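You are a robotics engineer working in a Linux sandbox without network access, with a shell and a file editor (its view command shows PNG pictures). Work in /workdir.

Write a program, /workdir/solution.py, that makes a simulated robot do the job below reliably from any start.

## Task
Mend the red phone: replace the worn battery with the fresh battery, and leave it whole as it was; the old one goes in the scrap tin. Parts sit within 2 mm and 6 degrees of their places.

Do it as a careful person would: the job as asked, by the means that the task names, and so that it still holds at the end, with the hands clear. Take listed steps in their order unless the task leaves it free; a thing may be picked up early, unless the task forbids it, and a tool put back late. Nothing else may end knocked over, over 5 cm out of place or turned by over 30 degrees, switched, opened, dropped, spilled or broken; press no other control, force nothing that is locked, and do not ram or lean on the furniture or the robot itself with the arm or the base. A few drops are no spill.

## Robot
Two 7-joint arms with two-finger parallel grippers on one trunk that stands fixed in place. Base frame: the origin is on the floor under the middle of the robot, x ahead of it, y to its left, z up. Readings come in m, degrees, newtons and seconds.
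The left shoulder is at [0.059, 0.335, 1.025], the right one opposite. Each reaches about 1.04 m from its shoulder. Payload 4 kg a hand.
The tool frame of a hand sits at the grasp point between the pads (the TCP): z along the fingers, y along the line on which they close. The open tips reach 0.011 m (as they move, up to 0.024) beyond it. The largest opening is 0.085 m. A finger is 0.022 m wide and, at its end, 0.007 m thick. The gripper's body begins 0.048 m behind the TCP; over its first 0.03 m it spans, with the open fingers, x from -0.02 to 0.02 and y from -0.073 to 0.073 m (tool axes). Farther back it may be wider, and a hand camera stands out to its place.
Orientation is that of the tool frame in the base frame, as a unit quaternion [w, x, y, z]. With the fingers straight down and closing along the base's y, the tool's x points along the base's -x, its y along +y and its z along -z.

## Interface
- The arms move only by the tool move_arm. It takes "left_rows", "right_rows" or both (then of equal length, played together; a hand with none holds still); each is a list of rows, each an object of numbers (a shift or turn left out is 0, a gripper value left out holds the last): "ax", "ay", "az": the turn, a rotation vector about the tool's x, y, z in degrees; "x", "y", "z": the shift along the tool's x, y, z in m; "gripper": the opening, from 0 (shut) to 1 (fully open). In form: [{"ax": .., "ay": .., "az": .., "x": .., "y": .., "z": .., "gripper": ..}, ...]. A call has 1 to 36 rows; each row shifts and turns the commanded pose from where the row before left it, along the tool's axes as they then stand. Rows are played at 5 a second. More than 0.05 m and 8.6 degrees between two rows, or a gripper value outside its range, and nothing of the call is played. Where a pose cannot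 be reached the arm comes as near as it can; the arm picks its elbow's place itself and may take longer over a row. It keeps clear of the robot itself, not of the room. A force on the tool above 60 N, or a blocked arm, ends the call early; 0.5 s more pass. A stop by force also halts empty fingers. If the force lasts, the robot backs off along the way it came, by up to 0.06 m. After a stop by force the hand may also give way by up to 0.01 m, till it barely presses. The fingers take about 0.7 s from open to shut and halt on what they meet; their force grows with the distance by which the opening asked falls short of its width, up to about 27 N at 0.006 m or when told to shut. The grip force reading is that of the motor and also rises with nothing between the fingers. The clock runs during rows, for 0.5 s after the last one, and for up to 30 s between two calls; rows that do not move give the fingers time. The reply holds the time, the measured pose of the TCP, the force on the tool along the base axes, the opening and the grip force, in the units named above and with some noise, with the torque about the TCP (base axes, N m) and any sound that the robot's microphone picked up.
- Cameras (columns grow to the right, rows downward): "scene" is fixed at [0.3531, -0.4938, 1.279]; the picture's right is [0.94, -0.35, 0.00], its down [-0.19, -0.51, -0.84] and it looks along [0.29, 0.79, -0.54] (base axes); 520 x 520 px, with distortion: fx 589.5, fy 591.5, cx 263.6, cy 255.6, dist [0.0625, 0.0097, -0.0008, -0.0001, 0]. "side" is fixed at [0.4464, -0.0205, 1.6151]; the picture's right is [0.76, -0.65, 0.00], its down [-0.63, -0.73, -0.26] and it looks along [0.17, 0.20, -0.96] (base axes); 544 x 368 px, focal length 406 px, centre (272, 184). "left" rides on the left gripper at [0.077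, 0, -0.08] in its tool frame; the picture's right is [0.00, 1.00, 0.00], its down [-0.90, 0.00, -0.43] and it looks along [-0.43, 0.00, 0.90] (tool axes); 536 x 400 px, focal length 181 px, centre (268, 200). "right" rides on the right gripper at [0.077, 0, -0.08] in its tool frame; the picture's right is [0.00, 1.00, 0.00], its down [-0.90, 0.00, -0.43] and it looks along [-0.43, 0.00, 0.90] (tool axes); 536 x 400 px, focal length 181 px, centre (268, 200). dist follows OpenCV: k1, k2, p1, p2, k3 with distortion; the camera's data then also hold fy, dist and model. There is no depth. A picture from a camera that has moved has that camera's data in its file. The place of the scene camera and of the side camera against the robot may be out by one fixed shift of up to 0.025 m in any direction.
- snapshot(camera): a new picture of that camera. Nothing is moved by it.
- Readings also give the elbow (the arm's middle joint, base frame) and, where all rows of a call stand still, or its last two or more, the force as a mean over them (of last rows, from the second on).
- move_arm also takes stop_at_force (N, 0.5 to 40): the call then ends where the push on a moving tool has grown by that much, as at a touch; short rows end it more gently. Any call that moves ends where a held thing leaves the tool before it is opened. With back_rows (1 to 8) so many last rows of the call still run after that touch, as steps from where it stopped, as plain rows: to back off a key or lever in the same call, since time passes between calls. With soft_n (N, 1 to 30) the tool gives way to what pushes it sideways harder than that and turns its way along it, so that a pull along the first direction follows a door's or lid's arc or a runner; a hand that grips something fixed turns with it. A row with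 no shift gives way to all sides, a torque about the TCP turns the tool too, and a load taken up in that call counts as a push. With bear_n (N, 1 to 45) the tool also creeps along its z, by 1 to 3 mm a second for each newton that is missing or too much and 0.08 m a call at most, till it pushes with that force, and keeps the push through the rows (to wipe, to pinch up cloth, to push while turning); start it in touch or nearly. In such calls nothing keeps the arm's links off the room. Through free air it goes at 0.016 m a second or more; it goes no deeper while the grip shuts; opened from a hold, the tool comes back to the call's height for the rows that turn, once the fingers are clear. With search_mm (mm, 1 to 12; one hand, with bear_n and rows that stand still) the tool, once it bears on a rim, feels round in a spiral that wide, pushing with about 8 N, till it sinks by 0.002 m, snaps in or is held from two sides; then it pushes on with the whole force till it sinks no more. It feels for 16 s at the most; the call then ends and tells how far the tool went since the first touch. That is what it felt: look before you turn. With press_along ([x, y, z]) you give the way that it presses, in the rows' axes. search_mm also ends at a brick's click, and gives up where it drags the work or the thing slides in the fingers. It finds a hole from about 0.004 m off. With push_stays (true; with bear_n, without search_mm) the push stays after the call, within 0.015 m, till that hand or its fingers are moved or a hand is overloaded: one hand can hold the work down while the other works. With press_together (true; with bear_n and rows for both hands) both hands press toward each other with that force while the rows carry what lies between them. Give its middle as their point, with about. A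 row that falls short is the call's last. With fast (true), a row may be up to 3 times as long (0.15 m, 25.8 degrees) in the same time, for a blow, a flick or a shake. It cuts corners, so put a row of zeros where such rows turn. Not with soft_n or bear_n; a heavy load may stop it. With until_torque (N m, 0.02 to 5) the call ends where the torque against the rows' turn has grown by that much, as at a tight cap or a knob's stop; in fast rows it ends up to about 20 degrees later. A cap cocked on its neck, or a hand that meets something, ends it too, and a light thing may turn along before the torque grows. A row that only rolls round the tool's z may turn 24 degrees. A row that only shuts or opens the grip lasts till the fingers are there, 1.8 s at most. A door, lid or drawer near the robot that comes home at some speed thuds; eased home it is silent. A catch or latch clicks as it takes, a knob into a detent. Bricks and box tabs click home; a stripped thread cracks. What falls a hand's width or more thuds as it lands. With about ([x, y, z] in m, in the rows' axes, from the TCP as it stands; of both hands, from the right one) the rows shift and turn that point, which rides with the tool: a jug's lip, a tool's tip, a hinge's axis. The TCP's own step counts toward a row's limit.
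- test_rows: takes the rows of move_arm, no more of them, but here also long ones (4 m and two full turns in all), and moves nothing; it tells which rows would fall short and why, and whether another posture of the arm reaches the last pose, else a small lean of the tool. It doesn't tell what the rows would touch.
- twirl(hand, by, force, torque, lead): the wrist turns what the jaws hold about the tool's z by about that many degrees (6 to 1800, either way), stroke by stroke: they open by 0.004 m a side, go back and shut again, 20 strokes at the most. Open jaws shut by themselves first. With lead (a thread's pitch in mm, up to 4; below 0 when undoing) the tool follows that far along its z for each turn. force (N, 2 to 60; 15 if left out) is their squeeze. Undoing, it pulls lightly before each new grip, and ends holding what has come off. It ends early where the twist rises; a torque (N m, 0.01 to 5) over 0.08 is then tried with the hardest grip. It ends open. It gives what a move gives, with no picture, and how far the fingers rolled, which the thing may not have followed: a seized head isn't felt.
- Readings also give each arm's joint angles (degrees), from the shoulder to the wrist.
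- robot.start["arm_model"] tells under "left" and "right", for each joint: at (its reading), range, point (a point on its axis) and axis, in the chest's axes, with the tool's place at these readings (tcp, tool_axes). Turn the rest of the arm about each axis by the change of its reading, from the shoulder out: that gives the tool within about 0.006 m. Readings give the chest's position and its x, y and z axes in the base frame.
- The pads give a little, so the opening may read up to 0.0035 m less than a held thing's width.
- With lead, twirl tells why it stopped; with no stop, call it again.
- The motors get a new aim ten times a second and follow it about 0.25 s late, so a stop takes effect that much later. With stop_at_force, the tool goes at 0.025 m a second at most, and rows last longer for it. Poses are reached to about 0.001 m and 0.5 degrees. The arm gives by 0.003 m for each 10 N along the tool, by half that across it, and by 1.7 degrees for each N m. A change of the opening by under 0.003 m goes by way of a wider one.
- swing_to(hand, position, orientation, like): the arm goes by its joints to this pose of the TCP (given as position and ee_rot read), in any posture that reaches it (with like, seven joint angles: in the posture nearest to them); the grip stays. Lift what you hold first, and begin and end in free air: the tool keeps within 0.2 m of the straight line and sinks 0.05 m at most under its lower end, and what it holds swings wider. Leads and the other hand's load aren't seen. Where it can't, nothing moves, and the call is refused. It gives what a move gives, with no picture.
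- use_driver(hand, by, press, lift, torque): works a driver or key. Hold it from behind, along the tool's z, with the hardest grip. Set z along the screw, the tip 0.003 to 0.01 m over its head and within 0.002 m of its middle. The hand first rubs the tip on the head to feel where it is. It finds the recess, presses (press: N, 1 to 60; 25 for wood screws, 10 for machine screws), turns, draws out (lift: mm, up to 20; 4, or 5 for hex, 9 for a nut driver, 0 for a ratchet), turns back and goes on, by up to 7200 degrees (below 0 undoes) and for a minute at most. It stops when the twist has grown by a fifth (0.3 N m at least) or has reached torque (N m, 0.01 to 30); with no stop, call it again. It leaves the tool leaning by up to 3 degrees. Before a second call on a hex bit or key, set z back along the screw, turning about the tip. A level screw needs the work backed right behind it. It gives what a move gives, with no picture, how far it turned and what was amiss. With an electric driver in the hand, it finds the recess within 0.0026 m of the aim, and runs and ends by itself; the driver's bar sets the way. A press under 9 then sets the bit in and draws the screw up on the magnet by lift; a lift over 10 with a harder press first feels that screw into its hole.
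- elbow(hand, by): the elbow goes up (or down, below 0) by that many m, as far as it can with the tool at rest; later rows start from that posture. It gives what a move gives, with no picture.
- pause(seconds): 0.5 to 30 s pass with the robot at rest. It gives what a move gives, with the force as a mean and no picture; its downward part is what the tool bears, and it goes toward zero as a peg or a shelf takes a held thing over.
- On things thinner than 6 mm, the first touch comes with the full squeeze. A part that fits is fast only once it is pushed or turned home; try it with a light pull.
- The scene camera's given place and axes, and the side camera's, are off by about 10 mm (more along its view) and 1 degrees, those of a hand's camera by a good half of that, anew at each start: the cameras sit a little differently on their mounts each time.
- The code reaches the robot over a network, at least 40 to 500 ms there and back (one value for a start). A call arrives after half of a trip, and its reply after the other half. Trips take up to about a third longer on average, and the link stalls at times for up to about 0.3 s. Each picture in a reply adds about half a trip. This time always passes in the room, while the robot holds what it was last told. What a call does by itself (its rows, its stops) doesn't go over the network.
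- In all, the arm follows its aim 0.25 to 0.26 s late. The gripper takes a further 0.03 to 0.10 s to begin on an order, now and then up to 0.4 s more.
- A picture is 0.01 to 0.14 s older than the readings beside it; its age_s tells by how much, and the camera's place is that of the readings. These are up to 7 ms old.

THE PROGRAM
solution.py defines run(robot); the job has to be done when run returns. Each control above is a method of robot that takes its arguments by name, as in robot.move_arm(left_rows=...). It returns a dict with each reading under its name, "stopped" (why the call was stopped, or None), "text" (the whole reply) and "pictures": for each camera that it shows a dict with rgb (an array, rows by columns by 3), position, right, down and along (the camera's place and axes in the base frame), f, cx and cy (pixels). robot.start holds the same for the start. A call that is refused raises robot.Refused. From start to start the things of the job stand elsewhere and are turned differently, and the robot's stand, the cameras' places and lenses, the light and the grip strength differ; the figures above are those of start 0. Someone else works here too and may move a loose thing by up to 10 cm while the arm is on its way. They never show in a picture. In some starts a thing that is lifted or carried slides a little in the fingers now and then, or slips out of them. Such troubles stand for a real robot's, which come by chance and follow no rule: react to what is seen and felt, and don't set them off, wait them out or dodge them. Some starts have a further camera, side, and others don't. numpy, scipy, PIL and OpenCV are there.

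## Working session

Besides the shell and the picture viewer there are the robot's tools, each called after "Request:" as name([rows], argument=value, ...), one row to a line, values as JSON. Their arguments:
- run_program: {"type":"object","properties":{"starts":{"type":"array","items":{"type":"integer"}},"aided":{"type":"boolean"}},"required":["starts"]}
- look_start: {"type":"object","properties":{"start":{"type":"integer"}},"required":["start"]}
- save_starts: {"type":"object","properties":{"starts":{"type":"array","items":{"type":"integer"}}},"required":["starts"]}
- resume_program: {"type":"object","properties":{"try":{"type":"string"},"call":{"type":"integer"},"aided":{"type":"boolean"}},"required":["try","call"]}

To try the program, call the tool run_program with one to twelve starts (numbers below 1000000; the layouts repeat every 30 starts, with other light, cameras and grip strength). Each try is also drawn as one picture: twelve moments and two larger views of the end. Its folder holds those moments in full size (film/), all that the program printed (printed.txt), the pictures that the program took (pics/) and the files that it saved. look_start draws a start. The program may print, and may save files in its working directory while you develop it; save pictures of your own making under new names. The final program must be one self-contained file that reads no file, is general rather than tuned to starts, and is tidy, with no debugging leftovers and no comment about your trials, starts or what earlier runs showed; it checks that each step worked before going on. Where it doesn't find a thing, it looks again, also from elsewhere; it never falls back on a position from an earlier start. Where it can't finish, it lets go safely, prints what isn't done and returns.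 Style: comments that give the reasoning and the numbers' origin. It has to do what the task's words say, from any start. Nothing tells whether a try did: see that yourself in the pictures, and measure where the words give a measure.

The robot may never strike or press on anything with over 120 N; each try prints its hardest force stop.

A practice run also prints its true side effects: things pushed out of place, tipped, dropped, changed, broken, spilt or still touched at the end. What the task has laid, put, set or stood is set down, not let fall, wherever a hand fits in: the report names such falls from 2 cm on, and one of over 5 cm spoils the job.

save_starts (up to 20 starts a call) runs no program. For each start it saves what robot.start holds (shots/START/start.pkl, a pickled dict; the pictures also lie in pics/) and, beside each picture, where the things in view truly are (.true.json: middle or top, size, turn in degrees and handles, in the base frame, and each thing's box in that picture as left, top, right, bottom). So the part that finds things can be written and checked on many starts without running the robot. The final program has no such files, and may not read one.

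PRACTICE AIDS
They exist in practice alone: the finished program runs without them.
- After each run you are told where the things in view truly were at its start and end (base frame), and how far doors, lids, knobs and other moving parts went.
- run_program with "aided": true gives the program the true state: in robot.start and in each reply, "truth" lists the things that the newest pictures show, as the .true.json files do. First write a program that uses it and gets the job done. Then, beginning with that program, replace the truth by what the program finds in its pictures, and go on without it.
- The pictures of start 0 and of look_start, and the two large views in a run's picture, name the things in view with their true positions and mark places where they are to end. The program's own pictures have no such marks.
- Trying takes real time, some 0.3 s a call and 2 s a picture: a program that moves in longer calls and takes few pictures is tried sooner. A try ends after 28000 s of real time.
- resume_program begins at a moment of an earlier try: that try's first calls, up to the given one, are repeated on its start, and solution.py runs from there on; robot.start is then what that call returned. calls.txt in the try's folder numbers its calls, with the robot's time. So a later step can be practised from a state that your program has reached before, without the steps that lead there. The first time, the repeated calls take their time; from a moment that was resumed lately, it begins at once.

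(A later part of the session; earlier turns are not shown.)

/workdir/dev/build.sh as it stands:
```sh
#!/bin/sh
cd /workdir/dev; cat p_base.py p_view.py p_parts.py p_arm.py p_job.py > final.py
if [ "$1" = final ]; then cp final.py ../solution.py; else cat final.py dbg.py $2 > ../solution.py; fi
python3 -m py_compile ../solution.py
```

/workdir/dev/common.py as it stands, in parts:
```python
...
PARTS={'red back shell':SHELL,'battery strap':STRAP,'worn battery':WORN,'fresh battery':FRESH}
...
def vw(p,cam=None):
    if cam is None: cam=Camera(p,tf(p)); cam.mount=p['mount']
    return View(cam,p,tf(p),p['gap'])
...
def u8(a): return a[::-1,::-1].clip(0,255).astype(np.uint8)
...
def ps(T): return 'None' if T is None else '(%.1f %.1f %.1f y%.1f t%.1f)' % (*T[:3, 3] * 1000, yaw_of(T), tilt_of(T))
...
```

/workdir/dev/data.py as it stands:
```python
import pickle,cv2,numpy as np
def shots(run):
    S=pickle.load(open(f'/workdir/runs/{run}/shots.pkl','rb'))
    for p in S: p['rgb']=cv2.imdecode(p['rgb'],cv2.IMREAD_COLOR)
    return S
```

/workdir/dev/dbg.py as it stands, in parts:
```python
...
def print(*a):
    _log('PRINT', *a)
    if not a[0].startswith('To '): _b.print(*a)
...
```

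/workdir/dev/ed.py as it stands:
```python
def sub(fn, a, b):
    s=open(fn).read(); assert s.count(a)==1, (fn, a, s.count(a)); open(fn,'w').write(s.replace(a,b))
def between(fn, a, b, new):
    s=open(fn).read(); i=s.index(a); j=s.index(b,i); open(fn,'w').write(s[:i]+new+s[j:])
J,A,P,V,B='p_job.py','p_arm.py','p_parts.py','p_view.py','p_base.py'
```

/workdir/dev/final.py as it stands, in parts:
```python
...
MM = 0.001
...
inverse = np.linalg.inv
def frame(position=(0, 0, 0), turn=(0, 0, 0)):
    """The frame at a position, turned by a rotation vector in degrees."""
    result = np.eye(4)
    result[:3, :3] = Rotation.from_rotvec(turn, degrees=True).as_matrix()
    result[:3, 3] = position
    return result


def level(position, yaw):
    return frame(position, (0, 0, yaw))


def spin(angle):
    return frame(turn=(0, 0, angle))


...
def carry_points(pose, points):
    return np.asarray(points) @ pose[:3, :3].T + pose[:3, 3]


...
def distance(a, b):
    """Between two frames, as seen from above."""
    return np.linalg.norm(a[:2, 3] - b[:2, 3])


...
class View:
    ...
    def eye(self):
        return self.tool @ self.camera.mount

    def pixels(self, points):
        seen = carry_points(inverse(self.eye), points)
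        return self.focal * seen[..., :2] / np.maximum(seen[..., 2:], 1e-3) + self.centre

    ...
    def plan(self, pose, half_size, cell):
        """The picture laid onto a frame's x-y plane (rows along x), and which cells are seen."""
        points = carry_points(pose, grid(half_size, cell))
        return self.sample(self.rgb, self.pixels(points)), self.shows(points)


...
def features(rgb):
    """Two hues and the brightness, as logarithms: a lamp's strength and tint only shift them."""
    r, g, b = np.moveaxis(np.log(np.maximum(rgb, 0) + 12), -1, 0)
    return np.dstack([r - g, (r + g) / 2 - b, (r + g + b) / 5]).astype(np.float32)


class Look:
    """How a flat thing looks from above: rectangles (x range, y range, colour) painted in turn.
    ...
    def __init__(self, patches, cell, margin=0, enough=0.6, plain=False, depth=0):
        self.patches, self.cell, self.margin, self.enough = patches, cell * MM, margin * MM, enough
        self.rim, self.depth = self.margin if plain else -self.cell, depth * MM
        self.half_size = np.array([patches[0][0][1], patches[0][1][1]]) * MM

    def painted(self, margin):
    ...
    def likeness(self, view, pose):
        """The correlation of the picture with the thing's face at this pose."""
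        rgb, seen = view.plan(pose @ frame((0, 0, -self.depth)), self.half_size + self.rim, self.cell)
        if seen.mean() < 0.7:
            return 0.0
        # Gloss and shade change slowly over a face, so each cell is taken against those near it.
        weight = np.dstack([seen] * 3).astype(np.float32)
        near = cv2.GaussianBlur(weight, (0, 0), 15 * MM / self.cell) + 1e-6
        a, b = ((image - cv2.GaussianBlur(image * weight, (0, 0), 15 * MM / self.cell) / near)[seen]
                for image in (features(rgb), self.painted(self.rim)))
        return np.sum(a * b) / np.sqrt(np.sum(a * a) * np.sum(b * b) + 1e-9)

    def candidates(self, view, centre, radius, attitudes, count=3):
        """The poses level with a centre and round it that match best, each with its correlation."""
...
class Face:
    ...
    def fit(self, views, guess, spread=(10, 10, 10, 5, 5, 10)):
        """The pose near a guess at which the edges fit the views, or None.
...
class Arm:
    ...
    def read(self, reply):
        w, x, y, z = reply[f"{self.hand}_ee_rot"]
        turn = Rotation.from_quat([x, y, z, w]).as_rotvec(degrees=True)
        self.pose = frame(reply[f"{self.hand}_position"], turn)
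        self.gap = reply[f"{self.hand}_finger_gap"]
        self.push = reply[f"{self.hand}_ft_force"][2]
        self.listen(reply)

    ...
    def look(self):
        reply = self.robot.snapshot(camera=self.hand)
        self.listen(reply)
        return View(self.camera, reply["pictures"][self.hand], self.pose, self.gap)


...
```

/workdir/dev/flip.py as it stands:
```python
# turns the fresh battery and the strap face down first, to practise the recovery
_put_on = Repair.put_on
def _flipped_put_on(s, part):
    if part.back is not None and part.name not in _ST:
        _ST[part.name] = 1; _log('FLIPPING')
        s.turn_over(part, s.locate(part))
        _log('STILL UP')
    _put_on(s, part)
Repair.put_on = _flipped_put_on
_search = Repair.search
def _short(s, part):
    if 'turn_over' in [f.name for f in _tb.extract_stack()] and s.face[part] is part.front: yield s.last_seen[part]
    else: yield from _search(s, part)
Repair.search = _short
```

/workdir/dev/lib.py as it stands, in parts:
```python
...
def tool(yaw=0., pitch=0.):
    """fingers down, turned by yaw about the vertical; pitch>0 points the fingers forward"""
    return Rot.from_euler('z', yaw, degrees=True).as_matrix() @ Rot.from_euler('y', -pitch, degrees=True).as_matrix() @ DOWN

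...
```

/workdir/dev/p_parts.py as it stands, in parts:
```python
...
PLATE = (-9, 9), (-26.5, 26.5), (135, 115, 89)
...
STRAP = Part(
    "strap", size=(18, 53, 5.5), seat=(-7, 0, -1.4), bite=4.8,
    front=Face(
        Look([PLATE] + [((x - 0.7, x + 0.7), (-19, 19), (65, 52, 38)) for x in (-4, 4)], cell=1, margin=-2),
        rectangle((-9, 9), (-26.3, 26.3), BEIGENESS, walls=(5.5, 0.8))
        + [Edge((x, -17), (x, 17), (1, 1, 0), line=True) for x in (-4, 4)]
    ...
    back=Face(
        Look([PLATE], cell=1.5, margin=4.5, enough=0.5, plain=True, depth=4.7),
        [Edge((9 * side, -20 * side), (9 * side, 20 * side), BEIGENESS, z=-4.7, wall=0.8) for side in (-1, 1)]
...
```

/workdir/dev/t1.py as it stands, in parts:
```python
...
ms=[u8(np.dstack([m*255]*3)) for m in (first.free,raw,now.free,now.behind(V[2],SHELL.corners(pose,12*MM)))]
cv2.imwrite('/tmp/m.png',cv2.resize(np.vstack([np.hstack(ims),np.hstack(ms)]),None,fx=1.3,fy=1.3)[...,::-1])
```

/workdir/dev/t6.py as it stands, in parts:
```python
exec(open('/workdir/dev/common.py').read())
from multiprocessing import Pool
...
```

Request:
run_program(starts=[2,4], aided=true)

```text
start 2: the program ran to its end; ended at 959 s after 385 calls; force stops 0; side effects: none; picture: runs/027_start2/film.png
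truly, at the start (base frame, m): red phone body middle [0.678, 0.1, 0.765], turned -90.0 degrees; fresh battery middle [0.636, -0.009, 0.754], turned -83.0 degrees; red back shell middle [0.678, 0.1, 0.768], turned -90.0 degrees; tin top [0.682, 0.232, 0.744], turned -102.0 degrees; door lever middle [0.339, 0.572, 1.021], turned to -0.0 degrees (shut 0.0, open 40.0); new screen middle [0.585, -0.114, 0.753], turned -90.0 degrees; blue phone middle [0.585, -0.206, 0.756], turned -90.0 degrees; scrap tin middle [0.682, 0.232, 0.755], turned -102.0 degrees; press parts mat middle [0.662, -0.16, 0.746], turned -90.0 degrees; battery mat middle [0.636, -0.009, 0.746], turned -83.0 degrees; red phone leaflet middle [0.866, 0.255, 0.885], turned -92.0 degrees; pressure plate middle [0.739, -0.114, 0.756], turned -90.0 degrees; yellow rubber pad middle [0.739, -0.206, 0.754], turned -90.0 degrees
truly, at the end (base frame, m): red phone body middle [0.678, 0.1, 0.765], turned -90.0 degrees; fresh battery middle [0.671, 0.1, 0.766], turned -90.0 degrees; battery strap middle [0.548, 0.195, 0.743], turned 44.0 degrees; red back shell middle [0.533, 0.102, 0.744], turned 0.0 degrees; worn battery middle [0.68, 0.23, 0.746], turned -90.0 degrees; tin top [0.682, 0.232, 0.744], turned -102.0 degrees; scrap tin middle [0.682, 0.232, 0.755], turned -102.0 degrees; battery mat middle [0.637, -0.009, 0.746], turned -83.0 degrees; new screen middle [0.585, -0.114, 0.753], turned -90.0 degrees; red phone leaflet middle [0.87, 0.256, 0.885], turned -91.0 degrees; blue phone middle [0.585, -0.206, 0.756], turned -90.0 degrees; pressure plate middle [0.739, -0.114, 0.756], turned -90.0 degrees; press parts mat middle [0.662, -0.16, 0.746], turned -90.0 degrees; yellow rubber pad middle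 [0.739, -0.206, 0.754], turned -90.0 degrees
truly, parts that move: door lever turns from 0 (shut) to 40 (open) degrees: -0 at the start, -0 to -0 on the way, -0 at the end
Stopped: the strap is not to be seen. Not done: put on the strap; put on the back shell.

start 4: the program ran to its end; ended at 880 s after 416 calls; force stops 0; side effects: none; picture: runs/027_start4/film.png
truly, at the start (base frame, m): red phone body middle [0.728, 0.15, 0.765], turned -90.0 degrees; fresh battery middle [0.722, 0.051, 0.754], turned -98.0 degrees; red back shell middle [0.728, 0.15, 0.768], turned -90.0 degrees; tin top [0.739, 0.32, 0.744], turned -117.0 degrees; new screen middle [0.635, -0.064, 0.753], turned -90.0 degrees; blue phone middle [0.635, -0.156, 0.756], turned -90.0 degrees; door lever middle [0.389, 0.622, 1.021], turned to -0.0 degrees (shut 0.0, open 40.0); press parts mat middle [0.712, -0.11, 0.746], turned -90.0 degrees; battery mat middle [0.722, 0.051, 0.746], turned -98.0 degrees; scrap tin middle [0.739, 0.32, 0.755], turned -117.0 degrees; pressure plate middle [0.789, -0.064, 0.756], turned -90.0 degrees; yellow rubber pad middle [0.789, -0.156, 0.754], turned -90.0 degrees
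truly, at the end (base frame, m): red phone body middle [0.728, 0.15, 0.765], turned -90.0 degrees; fresh battery middle [0.721, 0.15, 0.766], turned -90.0 degrees; red back shell middle [0.728, 0.15, 0.768], turned -90.0 degrees; worn battery middle [0.738, 0.322, 0.746], turned -86.0 degrees; tin top [0.739, 0.32, 0.744], turned -117.0 degrees; scrap tin middle [0.739, 0.32, 0.755], turned -117.0 degrees; battery mat middle [0.722, 0.051, 0.746], turned -98.0 degrees; new screen middle [0.635, -0.064, 0.753], turned -90.0 degrees; red phone leaflet middle [0.927, 0.28, 0.885], turned -90.0 degrees; pressure plate middle [0.789, -0.064, 0.756], turned -90.0 degrees; press parts mat middle [0.712, -0.11, 0.746], turned -90.0 degrees; blue phone middle [0.635, -0.156, 0.756], turned -90.0 degrees; yellow rubber pad middle [0.789, -0.156, 0.754], turned -90.0 degrees
truly, parts that move: door lever turns from 0 (shut) to 40 (open) degrees: -0 at the start, -0 to -0 on the way, -0 at the end
The phone is mended.
```

```bash
cd /workdir/runs && for s in 2 4; do echo == $s; sed -n '/FLIPPING/,$p' 027_start$s/log.txt | grep -v -E "locate_tin|height_over|measure_grip|spot|press_on" | cut -c1-165 | head -62; done
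```

```text
== 2
 187.2 #100 FLIPPING
 200.8 #106 measure from (636.3 -9.8 754.2 y6.2 t0.5) -> (636.8 -8.9 755.2 y6.4 t0.0)true(636 -9 756.2 y7 t0)
 216.3 #114 reach_round True span 45 goal (636.8 -8.9 772.9 y6.4 t0.0) deeper -0.2 F 0.1
 218.7 #115 set_gap 45.3 at (637.0 -8.8 773.2 y6.4 t0.2) tips 751.2 F [0.1, 0.9, -0.4]
 229.4 #122       move_arm ['stopped in row 6 '] [0.5396, -0.018, 0.762] [0.4, 0.5, 0.1] 0.0453
 231.0 #123 set_gap 52.8 at (539.6 -18.0 762.0 y-0.2 t0.4) tips 741.3 F [-0.6, 0.0, 0.0]
 235.0 #126 see (539.1 -17.9 744.1 y-0.3 t0.5)true(539 -18 744.2 y0 t0)
 241.6 #130 measure from (539.4 -18.0 744.1 y-0.3 t0.0) -> (539.3 -18.0 743.4 y-0.3 t0.0)true(539 -18 744.2 y0 t0)
 250.2 #134 reach_round True span 45 goal (508.9 -17.8 763.7 y-0.3 t29.0) deeper 0.3 F 0.1
 252.8 #135 set_gap 45.0 at (509.3 -18.1 764.6 y-0.4 t29.1) tips 740.1 F [-0.7, -0.4, 2.1]
 255.0 #136       move_arm ['stopped in row 8 (left hand): the held thing left the tool; the commanded pose is now the '] [0.5087, -0.0172, 0.8238] [0.0, -0.2, 0.0] 
 273.6 #141 set_gap 85.2 at (533.8 -21.0 785.5 y203.8 t75.8) tips 772.1 F [-0.2, -0.2, 0.0]
 286.6 #147 measure from (539.3 -18.0 743.4 y-0.3 t0.0) -> (537.1 -17.9 742.7 y0.4 t0.0)true(537 -18 744.2 y0 t0)
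 286.6 #147 STILL UP
 286.6 #147 == put_on fresh battery () elbow max 0.3128
 293.5 #151 measure from (537.1 -17.9 742.7 y0.4 t0.0) -> (536.9 -18.3 743.5 y0.1 t0.0)true(537 -18 744.2 y0 t0)
 301.8 #155 reach_round True span 45 goal (536.9 -18.3 761.3 y0.1 t0.0) deeper -0.1 F 0.0
 304.1 #156 set_gap 45.3 at (535.9 -18.2 762.2 y0.1 t0.3) tips 740.2 F [0.2, 0.2, 0.8]
 316.7 #165       move_arm ['heard: snap', 'stopped in row 9 '] [0.6708, 0.1, 0.7855] [0.5, 0.2, -1.3] 0.0453
 318.5 #166 set_gap 52.9 at (670.6 100.4 785.9 y-0.2 t0.3) tips 765.2 F [-0.4, -0.8, 0.0]
 325.1 #170       move_arm ['stopped in row 5 '] [0.6708, 0.0995, 0.7925] [-0.5, 0.5, 0.5] 0.0198
 330.9 #174 see (671.2 100.0 766.7 y-0.3 t1.0)true(671 100 768.2 y0 t0)
 330.9 #174 FLIPPING
 337.6 #178 measure from (577.2 222.1 744.9 y-0.2 t0.0) -> (577.5 221.9 744.2 y-0.0 t0.0)true(577 222 745.8 y0 t0)
 353.4 #186 reach_round True span 53 goal (577.5 221.9 760.0 y-0.0 t0.0) deeper -0.2 F 0.1
 355.8 #187 set_gap 52.7 at (578.7 221.3 760.5 y0.1 t0.1) tips 739.9 F [0.3, 0.7, 3.2]
 368.6 #194       move_arm ['stopped in row 6 '] [0.551, 0.1975, 0.7622] [-1.0, -0.1, -1.0] 0.0527
 370.2 #195 set_gap 61.1 at (551.0 197.5 762.2 y89.5 t2.9) tips 741.5 F [-0.2, 1.0, 0.3]
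 374.1 #198 see (550.3 195.7 746.8 y89.6 t1.8)true(550 197 745.8 y89 t0)
 380.8 #202 measure from (550.1 196.1 746.8 y90.0 t0.0) -> (550.4 196.8 745.4 y89.7 t0.0)true(550 197 745.8 y89 t0)
 392.1 #206 reach_round True span 18 goal (521.1 197.0 767.3 y-0.3 t29.0) deeper -0.2 F -0.1
 394.4 #207 set_gap 18.1 at (519.9 197.3 767.0 y-0.5 t29.2) tips 740.3 F [-0.1, 0.5, -0.1]
 411.8 #212       move_arm ['stopped in row 5 '] [0.5433, 0.1897, 0.7893] [-0.6, -0.2, 0.9] 0.0181
 414.0 #213 set_gap 85.2 at (543.0 190.7 789.1 y224.2 t76.0) tips 775.7 F [-0.1, 0.5, -0.4]
 432.3 #219 measure from (550.4 196.8 745.4 y89.7 t0.0) -> Nonetrue(548 195 745.8 y134 t180)
 445.7 #223 measure BACK from (550.4 196.8 745.4 y89.7 t0.0) -> Nonetrue(548 195 745.8 y134 t180)
 478.1 #235 measure BACK from (614.7 110.4 741.3 y180.5 t26.5) -> Nonetrue(548 195 745.8 y134 t180)
 495.1 #243 measure BACK from (573.6 90.7 740.5 y0.1 t4.3) -> (619.7 102.5 735.7 y0.4 t3.1)true(548 195 745.8 y134 t180)
 495.1 #243 PRINT To put on the strap: the strap still lies face down.
 495.1 #243 == put_on strap () elbow max 0.3806
 512.7 #251 measure BACK from (619.7 102.5 735.7 y0.4 t3.1) -> Nonetrue(548 195 745.8 y134 t180)
 538.5 #261 measure BACK from (607.6 107.5 764.4 y181.6 t26.9) -> Nonetrue(548 195 745.8 y134 t180)
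 565.4 #271 measure BACK from (674.1 99.1 747.3 y89.1 t0.9) -> Nonetrue(548 195 745.8 y134 t180)
 611.7 #285 measure BACK from (611.8 105.3 751.6 y179.2 t27.3) -> Nonetrue(548 195 745.8 y134 t180)
 636.3 #295 measure BACK from (590.7 104.7 780.4 y0.7 t1.1) -> Nonetrue(548 195 745.8 y134 t180)
 666.7 #305 measure BACK from (619.1 -50.6 788.8 y89.8 t1.5) -> None
 690.8 #315 measure BACK from (592.1 102.4 777.9 y-1.5 t1.4) -> Nonetrue(548 195 745.8 y134 t180)
 720.8 #325 measure BACK from (755.5 91.3 759.7 y184.2 t31.7) -> None
 745.0 #335 measure BACK from (682.7 133.9 744.7 y92.0 t3.2) -> Nonetrue(548 195 745.8 y134 t180)
 773.9 #345 measure BACK from (609.6 91.7 769.1 y179.1 t53.3) -> Nonetrue(548 195 745.8 y134 t180)
 794.6 #355 measure BACK from (602.4 90.3 770.3 y1.5 t11.8) -> Nonetrue(548 195 745.8 y134 t180)
 808.1 #359 measure from (619.7 102.5 735.7 y0.4 t3.1) -> Nonetrue(548 195 745.8 y134 t180)
 946.6 #383 PRINT Stopped: the strap is not to be seen. Not done: put on the strap; put on the back shell.
 958.9 #385 end; elbow max 0.3806 cpu 267
== 4
 183.7 #96 FLIPPING
 199.6 #102 measure from (722.5 50.1 754.8 y-8.8 t0.7) -> (722.6 50.6 755.8 y-8.5 t0.0)true(722 51 756.2 y-8 t0)
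 217.1 #110 reach_round True span 45 goal (721.8 50.7 773.9 y-8.5 t2.0) deeper -0.0 F 0.8
 219.4 #111 set_gap 44.9 at (721.1 50.9 774.2 y-8.4 t2.0) tips 751.8 F [-1.3, -1.1, 0.3]
 231.2 #118       move_arm ['stopped in row 8 '] [0.6222, 0.0602, 0.7623] [-0.3, 0.5, 0.7] 0.0449
 232.9 #119 set_gap 53.2 at (623.0 59.5 762.3 y-0.1 t2.1) tips 741.4 F [-0.3, 0.5, -0.4]
 237.1 #122 see (623.9 59.8 743.7 y-0.2 t0.5)true(624 60 744.2 y0 t0)
 244.2 #126 measure from (623.5 60.0 743.7 y-0.1 t0.0) -> (624.2 59.9 743.3 y0.3 t0.0)true(624 60 744.2 y0 t0)
 256.8 #132 reach_round True span 45 goal (593.7 59.7 763.6 y0.3 t29.0) deeper -0.3 F -0.4
 259.2 #133 set_gap 45.2 at (593.5 60.9 764.6 y0.1 t29.4) tips 740.1 F [-0.1, -0.4, 1.9]
 277.1 #138       move_arm ['stopped in row 5 '] [0.6199, 0.0545, 0.7934] [0.4, -0.3, 0.1] 0.0452
 279.0 #139 set_gap 85.1 at (619.8 54.5 793.2 y214.3 t76.1) tips 779.8 F [-0.5, -0.1, -0.3]
 298.4 #145 measure from (624.2 59.9 743.3 y0.3 t0.0) -> Nonetrue(623 57 744.2 y214 t180)
 310.4 #149 measure BACK from (624.2 59.9 743.3 y0.3 t0.0) -> (623.7 57.5 742.9 y34.6 t0.0)true(623 57 744.2 y214 t180)
 310.4 #149 PRINT To put in the fresh battery: the fresh battery still lies face down.
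 310.4 #149 == put_on fresh battery () elbow max 0.4607
 317.5 #153 measure BACK from (623.7 57.5 742.9 y34.6 t0.0) -> (623.5 57.3 743.1 y34.5 t0.0)true(623 57 744.2 y214 t180)
 338.2 #163 reach_round True span 45 goal (623.5 57.3 760.8 y34.5 t0.0) deeper -0.4 F -1.2
 340.6 #164 set_gap 45.1 at (623.2 56.9 762.0 y34.6 t0.1) tips 740.0 F [0.0, 0.4, 2.5]
 353.2 #171       move_arm ['stopped in row 8 '] [0.5923, 0.1491, 0.7619] [0.0, -0.8, -0.4] 0.0451
 354.9 #172 set_gap 53.4 at (591.9 148.7 762.0 y-0.1 t0.1) tips 741.5 F [-0.7, -0.6, 0.1]
 359.0 #175 see (592.9 149.1 742.5 y0.0 t1.0)true(593 149 744.2 y180 t180)
 366.1 #179 measure BACK from (592.8 148.9 742.5 y0.0 t0.0) -> (592.5 149.1 743.9 y-0.0 t2.6)true(593 149 744.2 y180 t180)
 375.5 #183 reach_round True span 45 goal (562.1 149.1 764.2 y-0.0 t29.0) deeper -0.2 F 0.4
 378.2 #184 set_gap 45.1 at (561.7 149.8 764.2 y0.1 t29.0) tips 739.6 F [1.0, -0.3, -0.1]
 396.6 #189       move_arm ['stopped in row 6 '] [0.5883, 0.1444, 0.7936] [0.9, -0.9, 1.3] 0.0451
 398.5 #190 set_gap 85.1 at (588.2 144.5 793.5 y220.7 t76.4) tips 780.1 F [0.2, -0.4, 0.4]
 412.7 #196 measure from (592.5 149.1 743.9 y-0.0 t2.6) -> (592.0 147.7 743.4 y41.0 t0.0)true(592 148 744.2 y41 t0)
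 422.4 #200 reach_round True span 45 goal (592.0 147.7 761.1 y41.0 t0.0) deeper 0.1 F 0.1
 424.9 #201 set_gap 45.2 at (593.1 148.0 761.8 y41.1 t0.1) tips 739.9 F [0.1, 0.1, 0.4]
 441.0 #211       move_arm ['heard: snap', 'stopped in row 9 '] [0.7219, 0.15, 0.7856] [0.3, -0.6, -0.9] 0.0452
 442.7 #212 set_gap 53.0 at (721.9 150.0 786.3 y0.2 t0.1) tips 765.7 F [-0.2, -0.4, 0.1]
 450.2 #216       move_arm ['stopped in row 8 '] [0.7211, 0.15, 0.7923] [-1.1, 1.0, 1.3] 0.0197
 456.3 #220 see (721.2 150.0 767.0 y-0.2 t0.8)true(721 150 768.2 y0 t0)
 456.3 #220 FLIPPING
 462.8 #224 measure from (752.2 216.2 745.1 y90.1 t0.0) -> (752.1 216.1 745.7 y90.8 t2.6)true(752 217 745.8 y90 t0)
 482.9 #232 reach_round True span 53 goal (752.7 216.1 761.6 y90.8 t2.2) deeper 0.0 F 0.8
 485.0 #233 set_gap 53.5 at (752.4 216.5 761.7 y90.9 t2.0) tips 740.1 F [-0.4, -0.3, 0.1]
 497.9 #240       move_arm ['stopped in row 7 '] [0.6219, 0.0802, 0.7616] [-0.2, -1.0, 0.7] 0.0535
 499.5 #241 set_gap 61.2 at (621.9 80.2 761.6 y90.5 t2.1) tips 741.5 F [0.4, 0.4, 0.3]
 503.7 #244 see (621.6 80.1 745.2 y90.0 t0.5)true(621 80 745.8 y90 t0)
 511.0 #248 measure from (621.6 79.7 745.2 y90.0 t0.0) -> (621.7 79.9 745.0 y90.5 t0.0)true(621 80 745.8 y90 t0)
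 522.5 #252       move_arm ['stopped in row 8 '] [0.5911, 0.081, 0.7661] [-0.4, -0.4, 0.3] 0.0258
 522.5 #252 reach_round True span 18 goal (592.3 79.7 766.9 y0.5 t29.0) deeper 0.1 F 0.3
 524.8 #253 set_gap 18.0 at (590.9 80.7 766.4 y0.6 t28.8) tips 739.7 F [0.1, -0.6, 0.6]
 542.7 #258       move_arm ['stopped in row 5 '] [0.6154, 0.0735, 0.7898] [0.5, -0.8, 0.1] 0.018
 544.8 #259 set_gap 85.2 at (615.3 73.5 789.6 y215.8 t76.2) tips 776.3 F [-0.1, 0.1, 0.6]
 563.6 #265 measure from (621.7 79.9 745.0 y90.5 t0.0) -> Nonetrue(620 78 745.8 y126 t180)
 581.6 #271 measure BACK from (621.7 79.9 745.0 y90.5 t0.0) -> (619.6 77.3 744.9 y126.4 t0.0)true(620 78 745.8 y126 t180)
 581.6 #271 PRINT To put on the strap: the strap still lies face down.
 581.6 #271 == put_on strap () elbow max 0.4607
 588.0 #275 measure BACK from (619.6 77.3 744.9 y126.4 t0.0) -> (620.4 78.4 744.4 y126.6 t3.4)true(620 78 745.8 y126 t180)
 609.2 #283 reach_round True span 53 goal (620.5 78.9 758.0 y126.6 t2.6) deeper -1.4 F 3.4
 611.7 #284 set_gap 52.9 at (623.9 79.6 761.5 y126.9 t2.1) tips 740.0 F [2.7, 1.4, 3.9]
 626.3 #292       move_arm ['stopped in row 11'] [0.6213, 0.0755, 0.7617] [-0.6, -0.2, 1.1] 0.0529
 628.0 #293 set_gap 60.5 at (621.3 75.5 761.7 y91.3 t2.5) tips 741.4 F [0.3, -0.1, -0.7]
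 632.0 #296 see (620.9 79.6 739.7 y92.2 t2.6)true(621 77 745.8 y91 t180)
 646.2 #302 measure BACK from (621.4 80.1 739.7 y89.7 t0.0) -> (621.1 76.6 744.6 y91.7 t0.0)true(621 77 745.8 y91 t180)
 652.9 #305 PRINT To put on the strap: the strap has moved.
 654.9 #306 set_gap 34.0 at (585.0 76.3 775.2 y1.7 t29.0) tips 749.4 F [-0.4, 0.0, -0.6]
 657.0 #307 == put_on strap () elbow max 0.4607
 666.6 #311 measure BACK from (621.1 76.6 744.6 y91.7 t0.0) -> (621.7 76.7 745.3 y93.4 t4.8)true(621 77 745.8 y91 t180)
```

```bash
cd /workdir/dev && sed -n '/666.6/,$p' ../runs/027_start4/log.txt | grep -v -E "locate_tin|height_over|measure_grip|spot|press_on" | cut -c1-165 | head -24; cat > t7.py <<'EOF'
exec(open('/workdir/dev/common.py').read())
ims=[]
for run in ('027_start2','027_start4','018_start18','021_start21'):
    k=0
    for p in shots(run):
        t=p['truth'].get('battery strap')
        if t and t['tilt']>175 and not p['held'] and ('measure' in p['tag'] or run<'027'):
            v=vw(p); T=level((*t['centre'][:2],0.7455),t['yaw']+90 if 0 else 0)
            best=max((level((*t['centre'][:2],0.7455),y) for y in (t['yaw']+90,-t['yaw']+90,t['yaw'],-t['yaw'])),key=lambda T:STRAP.back.look.likeness(v,T))
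            rgb,seen=v.plan(best@frame((0,0,-0.0047)),(0.02,0.037),0.0004)
            if seen.mean()>0.95 and distance(v.tool,best)<0.08 and k<6:
                k+=1; im=u8(rgb*1.5).copy(); cv2.putText(im,'%.2f %s'%(STRAP.back.look.likeness(v,best),np.round(carry_points(inverse(best),v.eye[:3,3])*100).astype(int)),(2,12),0,0.4,(255,255,0),1); ims.append(im)
while len(ims)%6: ims.append(0*ims[0])
cv2.imwrite('/tmp/m.png',np.vstack([np.hstack(ims[i:i+6]) for i in range(0,len(ims),6)])[...,::-1])
EOF
python3 t7.py
```

```text
 666.6 #311 measure BACK from (621.1 76.6 744.6 y91.7 t0.0) -> (621.7 76.7 745.3 y93.4 t4.8)true(621 77 745.8 y91 t180)
 690.3 #321       move_arm ['stopped in row 5 '] [0.6236, 0.0773, 0.7613] [-0.2, 0.4, 0.8] 0.0612
 690.3 #321 reach_round True span 53 goal (622.7 76.9 758.7 y93.4 t4.8) deeper -2.7 F 0.8
 693.3 #322 set_gap 52.9 at (624.5 77.4 763.0 y93.7 t4.2) tips 739.9 F [-0.4, 1.1, 3.2]
 706.9 #330       move_arm ['stopped in row 10'] [0.6224, 0.078, 0.7629] [-0.5, 1.0, 1.1] 0.0529
 708.6 #331 set_gap 60.7 at (622.4 78.1 762.9 y89.9 t4.5) tips 741.1 F [0.0, -0.3, 0.3]
 712.6 #334 see (620.8 80.0 740.1 y90.2 t1.4)true(621 78 745.8 y90 t180)
 726.6 #340 measure BACK from (621.1 80.2 740.1 y90.1 t0.0) -> (621.5 77.2 745.4 y90.9 t3.4)true(621 78 745.8 y90 t180)
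 739.2 #346       move_arm ['stopped in row 4 '] [0.5922, 0.0765, 0.7661] [0.0, -0.3, -0.4] 0.0265
 739.2 #346 reach_round True span 18 goal (592.2 76.7 764.9 y0.9 t29.0) deeper -1.0 F -0.4
 741.9 #347 set_gap 18.2 at (592.0 76.2 766.5 y1.1 t29.1) tips 739.8 F [-0.2, -0.6, -0.1]
 759.7 #352       move_arm ['stopped in row 6 '] [0.6128, 0.0722, 0.7883] [0.2, 0.1, 0.8] 0.0182
 761.8 #353 set_gap 84.9 at (612.7 72.2 788.2 y215.2 t76.0) tips 774.9 F [0.0, 0.4, -0.4]
 778.2 #359 measure from (621.5 77.2 745.4 y90.9 t3.4) -> (618.7 75.8 744.5 y125.1 t0.0)true(619 76 745.8 y125 t0)
 794.3 #367 reach_round True span 53 goal (618.7 75.8 760.3 y125.1 t0.0) deeper -0.1 F 1.2
 796.6 #368 set_gap 52.6 at (618.9 76.4 760.4 y125.2 t0.4) tips 739.7 F [0.3, 0.9, -1.2]
 814.7 #378       move_arm ['heard: snap', 'stopped in row 9 '] [0.7213, 0.1498, 0.7842] [-3.2, 0.5, -0.5] 0.0526
 816.4 #379 set_gap 61.1 at (722.4 150.7 785.0 y0.6 t0.4) tips 766.1 F [0.1, -1.0, -0.6]
 823.5 #383       move_arm ['stopped in row 6 '] [0.721, 0.1511, 0.7935] [0.1, 0.5, 0.1] 0.02
 829.6 #387 see (720.5 149.7 769.2 y1.1 t0.9)true(721 150 769.8 y1 t0)
 829.6 #387 == put_on back shell () elbow max 0.4607
 837.0 #391 measure from (614.1 237.3 746.9 y0.0 t0.0) -> (614.2 237.6 746.8 y-0.0 t0.0)true(615 238 747.8 y0 t0)
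 845.7 #395 reach_round True span 58 goal (614.2 237.6 760.3 y-0.0 t0.0) deeper -0.3 F 0.4
 848.0 #396 set_gap 57.7 at (613.7 237.0 760.9 y-0.3 t0.4) tips 741.1 F [-1.0, 0.5, 0.4]
```

View /tmp/m.png

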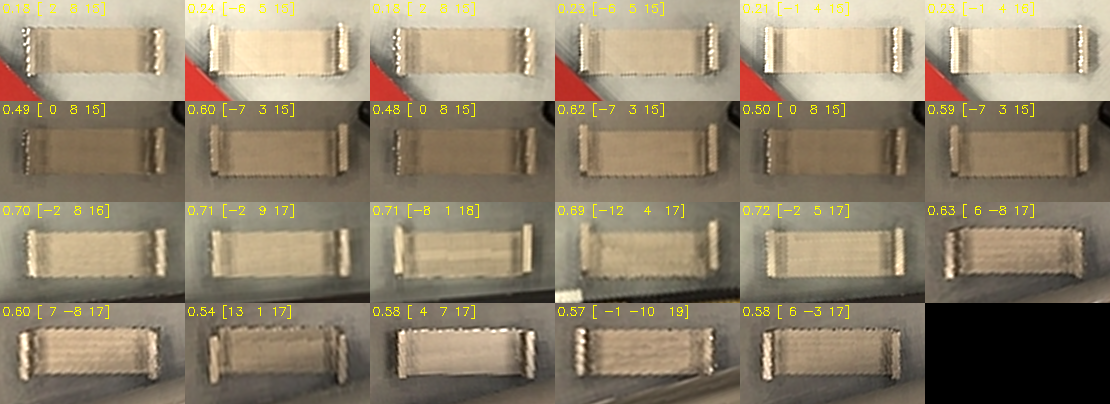

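```bash
cd /workdir/dev && cat > t8.py <<'EOF'
exec(open('/workdir/dev/common.py').read())
from multiprocessing import Pool
cv2.setNumThreads(1)
cases=[]
for run in ('027_start2','027_start4','018_start18','021_start21','019_start22','021_start14'):
    k=[]
    for p in shots(run):
        t=p['truth'].get('battery strap')
        if t and t['tilt']>100 and not p['held'] and p['gap']>0.08 and 'survey' not in p['tag']:
            v=vw(p)
            if v.plan(frame(t['centre']),(0.025,0.025),0.004)[1].mean()>0.9 and np.linalg.norm(v.tool[:2,3]-t['centre'][:2])<0.09: k.append((run,p))
    cases+=k[::max(1,len(k)//5)][:5]
class L2(Look):
    def prep(s,f,seen=None):
        m=np.median(f[seen] if seen is not None else f.reshape(-1,3),axis=0)
        return np.clip((f-m)*s.w,-s.lim,s.lim).astype(np.float32)
    def likeness(s,view,pose):
        rgb,seen=view.plan(pose@frame((0,0,-s.depth)),s.half_size+s.rim,s.cell)
        if seen.mean()<0.7: return 0.
        a,b=s.prep(features(rgb),seen)[seen],s.prep(s.painted(s.rim))[seen]
        a=a-a.mean(0); b=b-b.mean(0)
        return np.sum(a*b)/np.sqrt(np.sum(a*a)*np.sum(b*b)+1e-9)
def make(bands,margin,w,lim,col):
    P=[((-9,9),(-26.5,26.5),col)]
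    if bands: P+=[((-9,9),ys,tuple(bands*np.array(col))) for ys in ((-24.5,-20.5),(20.5,24.5))]
    l=L2(P,cell=1.2,margin=margin,enough=0.2,plain=True,depth=4.7); l.w=np.array(w); l.lim=lim
    return l
def poses(c):
    run,p=c; v=vw(p); f=STRAP.back; t=np.array(p['truth']['battery strap']['centre']); out=[]
    flat=[spin(a) for a in range(0,180,6)]
    look=make(0.7,3.6,(1,1,1),9,(125,105,78))
    C=[x for h in (5,18,32) for x in look.candidates(v,np.array([*v.tool[:2,3],0.74+h*MM]),0.11,flat,count=5)]
    C+=look.candidates(v,t,0.006,flat,count=1)
    for k,(s,g) in enumerate(C):
        q=f.fit([v],g)
        if q is not None: out.append((np.linalg.norm(v.pixels(carry_points(q,(0,0,-0.003)))-v.pixels(t))<5,q,k if k<15 else -1))
    return out
if __name__=='__main__':
    PP=Pool(2).map(poses,cases); print(len(cases),[min([k%5 for ok,_,k in o if ok and k>=0],default='x' if any(ok for ok,_,_ in o) else '-') for o in PP])
    for args in [(0,4.5,(1,1,1),9),(0.7,3.6,(1,1,1),9),(0.7,3.6,(1,1,1),0.15),(0.7,3.6,(1,1,0.5),0.1),(0.7,2.4,(1,1,0.5),0.1),(0.7,3.6,(1,1,0.25),0.1),(0.6,3.6,(1,1,0.5),0.15),(0.7,3.6,(1,1,0),0.1),(0.7,3.6,(1,1,0.5),0.06)]:
      for col in ((135,115,89),(115,96,70)):
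        l=make(*args,col); T=[];F=[]
        for (run,p),o in zip(cases,PP):
            v=vw(p); s=[(ok,l.likeness(v,q)) for ok,q,_ in o]
            T.append(max([x for ok,x in s if ok],default=np.nan)); F.append(max([x for ok,x in s if not ok],default=0))
        T=np.array(T);F=np.array(F)
        print(args,col,'true',np.nanpercentile(T,[0,15,50]).round(2),'false',np.percentile(F,[50,85,100]).round(2),'wins',(T>F).sum())
EOF
OMP_NUM_THREADS=1 timeout 570 python3 t8.py
```

```text
30 [1, 2, 1, 0, 3, 0, 0, 0, 0, 0, 0, 0, 0, 0, 0, 0, 0, 0, 0, 0, 0, 0, '-', 0, 1, 0, 0, 'x', 4, 2]
(0, 4.5, (1, 1, 1), 9) (135, 115, 89) true [0.25 0.38 0.58] false [0.51 0.59 0.61] wins 23
(0, 4.5, (1, 1, 1), 9) (115, 96, 70) true [0.2  0.38 0.48] false [0.49 0.57 0.71] wins 12
(0.7, 3.6, (1, 1, 1), 9) (135, 115, 89) true [0.33 0.47 0.57] false [0.49 0.59 0.65] wins 26
(0.7, 3.6, (1, 1, 1), 9) (115, 96, 70) true [0.28 0.33 0.5 ] false [0.46 0.54 0.69] wins 16
(0.7, 3.6, (1, 1, 1), 0.15) (135, 115, 89) true [0.44 0.57 0.69] false [0.51 0.65 0.71] wins 27
(0.7, 3.6, (1, 1, 1), 0.15) (115, 96, 70) true [0.43 0.47 0.62] false [0.5  0.58 0.63] wins 26
(0.7, 3.6, (1, 1, 0.5), 0.1) (135, 115, 89) true [0.55 0.62 0.71] false [0.58 0.69 0.73] wins 28
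(0.7, 3.6, (1, 1, 0.5), 0.1) (115, 96, 70) true [0.42 0.5  0.7 ] false [0.57 0.65 0.69] wins 25
(0.7, 2.4, (1, 1, 0.5), 0.1) (135, 115, 89) true [0.48 0.57 0.69] false [0.56 0.66 0.73] wins 26
(0.7, 2.4, (1, 1, 0.5), 0.1) (115, 96, 70) true [0.36 0.47 0.68] false [0.54 0.61 0.67] wins 25
(0.7, 3.6, (1, 1, 0.25), 0.1) (135, 115, 89) true [0.48 0.58 0.75] false [0.65 0.73 0.75] wins 28
(0.7, 3.6, (1, 1, 0.25), 0.1) (115, 96, 70) true [0.4  0.52 0.74] false [0.63 0.71 0.76] wins 25
(0.6, 3.6, (1, 1, 0.5), 0.15) (135, 115, 89) true [0.53 0.57 0.69] false [0.58 0.67 0.72] wins 28
(0.6, 3.6, (1, 1, 0.5), 0.15) (115, 96, 70) true [0.38 0.43 0.68] false [0.55 0.64 0.72] wins 25
(0.7, 3.6, (1, 1, 0), 0.1) (135, 115, 89) true [0.45 0.6  0.79] false [0.68 0.76 0.82] wins 26
(0.7, 3.6, (1, 1, 0), 0.1) (115, 96, 70) true [0.44 0.6  0.79] false [0.69 0.77 0.82] wins 26
(0.7, 3.6, (1, 1, 0.5), 0.06) (135, 115, 89) true [0.58 0.63 0.73] false [0.57 0.7  0.74] wins 28
(0.7, 3.6, (1, 1, 0.5), 0.06) (115, 96, 70) true [0.46 0.56 0.72] false [0.57 0.65 0.71] wins 28
```

```bash
cd /workdir/dev && python3 - <<'EOF'
from ed import *
between(V,'        # Gloss and shade change slowly over a face','        return np.sum(a * b)','''        images = features(rgb), self.painted(self.rim)
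        if self.plain:
            # A bright neighbour must count no more than the bench does, and shade counts half.
            images = [np.clip((image - np.median(image[seen], axis=0)) * (1, 1, 0.5), -0.08, 0.08) for image in images]
        # Gloss and shade change slowly over a face, so each cell is taken against those near it.
        weight = np.dstack([seen] * 3).astype(np.float32)
        near = cv2.GaussianBlur(weight, (0, 0), 15 * MM / self.cell) + 1e-6
        a, b = ((image - cv2.GaussianBlur(image * weight, (0, 0), 15 * MM / self.cell) / near)[seen]
                for image in images)
''')
sub(V,'self.rim, self.depth = self.margin if plain else -self.cell, depth * MM','self.plain, self.rim, self.depth = plain, self.margin if plain else -self.cell, depth * MM')
sub(P,'Look([PLATE], cell=1.5, margin=4.5, enough=0.5, plain=True, depth=4.7),','''Look([PLATE] + [((-9, 9), (y - 2, y + 2), (95, 80, 62)) for y in (-22.5, 22.5)],
             cell=1.2, margin=3.6, enough=0.55, plain=True, depth=4.7),''')
EOF
./build.sh dev flip.py; cat > t9.py <<'EOF'
exec(open('/workdir/dev/common.py').read())
from multiprocessing import Pool
cv2.setNumThreads(1)
cases=[]
for run,name in [(r,'battery strap') for r in ('027_start2','027_start4','018_start18','021_start21','019_start22','021_start14')]+[('027_start4','fresh battery'),('022_start28','fresh battery'),('022_start14','worn battery')]:
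    k=[]
    for p in shots(run):
        t=p['truth'].get(name)
        if t and t['tilt']>100 and not p['held'] and p['gap']>0.08 and 'survey' not in p['tag']:
            v=vw(p)
            if v.plan(frame(t['centre']),(0.025,0.025),0.004)[1].mean()>0.9 and np.linalg.norm(v.tool[:2,3]-t['centre'][:2])<0.09: k.append((run,name,p))
    cases+=k[::max(1,len(k)//5)][:5]
for run in ('027_start2','027_start4','024_start120','022_start3'):
    S=[p for p in shots(run) if 'measure' in p['tag'] and 'camera' not in p['tag']]
    for name in ('fresh battery','worn battery'):
        cases+=[(run,name,p) for p in S if p['part']==name and p['truth'].get(name,{}).get('tilt',180)<50][:2]
def one(c):
    run,name,p=c; v=vw(p); f=PARTS[name].back; t=np.array(p['truth'][name]['centre']); out=[]
    flat=[spin(a) for a in range(0,180,6)]
    for s,g in [x for h in (5,18,32) for x in f.look.candidates(v,np.array([*v.tool[:2,3],0.74+h*MM]),0.11,flat)]:
        q=f.fit([v],g)
        if q is not None: out.append((np.linalg.norm(v.pixels(carry_points(q,(0,0,-0.003)))-v.pixels(t))<5,f.look.likeness(v,q),q))
    T=max([x for ok,x,_ in out if ok],default=0); F=max([(x,ps(inverse(p['phone'])@q)) for ok,x,q in out if not ok],default=(0,''))
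    return '%s %s t%d true %.2f false %.2f %s'%(run,name[:5],p['truth'][name]['tilt'],T,*F)
if __name__=='__main__':
    for x in Pool(2).imap(one,cases): print(x)
EOF
OMP_NUM_THREADS=1 timeout 570 python3 t9.py
```

```text
027_start2 batte t180 true 0.64 false 0.63 (-60.7 126.8 -10.6 y168.2 t4.8)
027_start2 batte t180 true 0.69 false 0.58 (-62.1 128.4 -7.4 y169.8 t11.8)
027_start2 batte t180 true 0.00 false 0.42 (-69.0 9.4 -12.7 y-0.8 t10.2)
027_start2 batte t180 true 0.00 false 0.42 (-67.8 -8.4 -15.4 y-0.6 t8.0)
027_start2 batte t180 true 0.00 false 0.48 (2.7 15.2 -22.9 y90.8 t4.1)
027_start4 batte t180 true 0.74 false 0.37 (-79.6 -20.7 2.2 y1.0 t4.0)
027_start4 batte t180 true 0.77 false 0.61 (-115.1 -77.0 -25.7 y126.7 t4.0)
027_start4 batte t180 true 0.79 false 0.57 (-199.9 -84.7 -14.1 y-1.6 t2.4)
027_start4 batte t180 true 0.82 false 0.51 (-205.6 -83.1 5.9 y0.0 t4.7)
027_start4 batte t180 true 0.79 false 0.57 (-199.4 -84.0 -13.0 y-1.1 t1.6)
018_start18 batte t180 true 0.82 false 0.74 (-11.9 59.7 -25.7 y85.7 t0.7)
018_start18 batte t180 true 0.82 false 0.75 (-13.0 59.9 -25.7 y85.9 t0.7)
018_start18 batte t180 true 0.83 false 0.74 (-14.0 59.9 -25.0 y87.0 t3.1)
018_start18 batte t180 true 0.80 false 0.55 (-61.5 -85.2 -30.7 y84.0 t1.4)
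018_start18 batte t180 true 0.84 false 0.76 (-13.1 59.8 -25.6 y85.6 t0.5)
021_start21 batte t180 true 0.75 false 0.65 (9.7 77.4 -27.5 y78.0 t1.5)
021_start21 batte t180 true 0.73 false 0.66 (9.7 77.6 -28.4 y77.9 t2.0)
021_start21 batte t180 true 0.70 false 0.61 (7.1 76.3 -24.3 y79.3 t3.6)
021_start21 batte t180 true 0.68 false 0.55 (-13.6 -33.2 21.9 y89.8 t4.2)
021_start21 batte t180 true 0.74 false 0.66 (8.8 76.4 -26.0 y78.1 t0.6)
019_start22 batte t158 true 0.70 false 0.38 (-7.3 -116.5 -3.3 y99.0 t6.8)
019_start22 batte t158 true 0.86 false 0.60 (-31.0 -94.6 0.1 y12.6 t3.3)
019_start22 batte t158 true 0.00 false 0.74 (-30.9 -63.7 -15.9 y8.3 t1.5)
019_start22 batte t158 true 0.82 false 0.00 
019_start22 batte t158 true 0.74 false 0.57 (-5.7 -207.9 7.7 y1.1 t1.0)
021_start14 batte t146 true 0.59 false 0.51 (-5.3 26.5 -22.1 y90.7 t0.5)
021_start14 batte t146 true 0.55 false 0.50 (-7.8 26.6 -22.5 y91.5 t2.2)
021_start14 batte t146 true 0.58 false 0.74 (-29.5 -147.9 16.3 y91.7 t3.9)
021_start14 batte t146 true 0.55 false 0.47 (-3.7 15.7 -25.6 y90.3 t0.3)
021_start14 batte t146 true 0.62 false 0.47 (-2.7 17.3 -20.6 y91.1 t2.9)
027_start4 fresh t180 true 0.91 false 0.36 (-118.9 -98.7 7.6 y124.3 t1.0)
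027_start4 fresh t180 true 0.91 false 0.51 (-46.7 -101.9 -9.7 y81.2 t0.2)
027_start4 fresh t180 true 0.91 false 0.36 (-118.6 -98.1 7.5 y124.4 t1.5)
027_start4 fresh t180 true 0.91 false 0.54 (-47.0 -101.9 -9.4 y81.5 t0.4)
027_start4 fresh t180 true 0.91 false 0.36 (-118.5 -99.0 6.9 y124.2 t1.7)
022_start28 fresh t180 true 0.78 false 0.55 (-35.7 80.8 -46.6 y61.3 t15.4)
022_start28 fresh t180 true 0.77 false 0.65 (-64.0 77.0 -21.7 y154.5 t0.2)
022_start28 fresh t180 true 0.78 false 0.00 
022_start28 fresh t180 true 0.77 false 0.00 
022_start28 fresh t180 true 0.79 false 0.00 
022_start14 worn  t127 true 0.75 false 0.56 (5.4 67.1 -32.2 y-2.2 t1.2)
022_start14 worn  t127 true 0.00 false 0.00 
022_start14 worn  t127 true 0.66 false 0.00 
022_start14 worn  t127 true 0.68 false 0.57 (-3.3 66.7 -27.1 y-2.5 t0.0)
022_start14 worn  t127 true 0.75 false 0.25 (-14.8 51.0 -0.3 y-2.4 t7.0)
027_start2 fresh t0 true 0.19 false 0.51 (-67.2 -102.4 -28.5 y96.0 t0.9)
027_start2 fresh t0 true 0.10 false 0.54 (-97.9 -114.0 9.5 y96.5 t0.4)
027_start2 worn  t0 true 0.00 false 0.39 (-38.8 -114.5 -35.9 y7.2 t4.6)
027_start2 worn  t0 true 0.00 false 0.46 (-45.8 -101.9 -10.6 y7.8 t2.1)
027_start4 fresh t0 true 0.14 false 0.51 (-57.5 -91.4 9.2 y81.5 t0.3)
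027_start4 fresh t0 true 0.14 false 0.32 (-140.1 -6.4 -27.9 y41.2 t1.8)
027_start4 worn  t0 true 0.00 false 0.52 (-116.2 57.3 6.0 y0.4 t4.0)
027_start4 worn  t0 true 0.00 false 0.62 (-114.4 66.7 9.3 y0.1 t2.5)
024_start120 fresh t0 true 0.00 false 0.46 (-97.2 -91.5 -54.9 y84.5 t1.5)
024_start120 fresh t0 true 0.00 false 0.47 (-96.8 -90.1 5.0 y84.4 t0.5)
024_start120 worn  t0 true 0.00 false 0.59 (-132.6 39.7 -16.1 y86.3 t6.5)
024_start120 worn  t0 true 0.00 false 0.55 (-62.9 -89.2 -19.5 y171.1 t11.6)
022_start3 fresh t0 true 0.00 false 0.45 (34.0 -112.8 3.9 y78.1 t0.6)
022_start3 fresh t0 true 0.00 false 0.47 (-5.4 -90.3 5.9 y77.8 t0.4)
022_start3 worn  t0 true 0.00 false 0.58 (16.8 -89.2 3.9 y168.1 t8.4)
022_start3 worn  t0 true 0.00 false 0.66 (-68.1 -113.5 -29.5 y2.0 t2.9)
```

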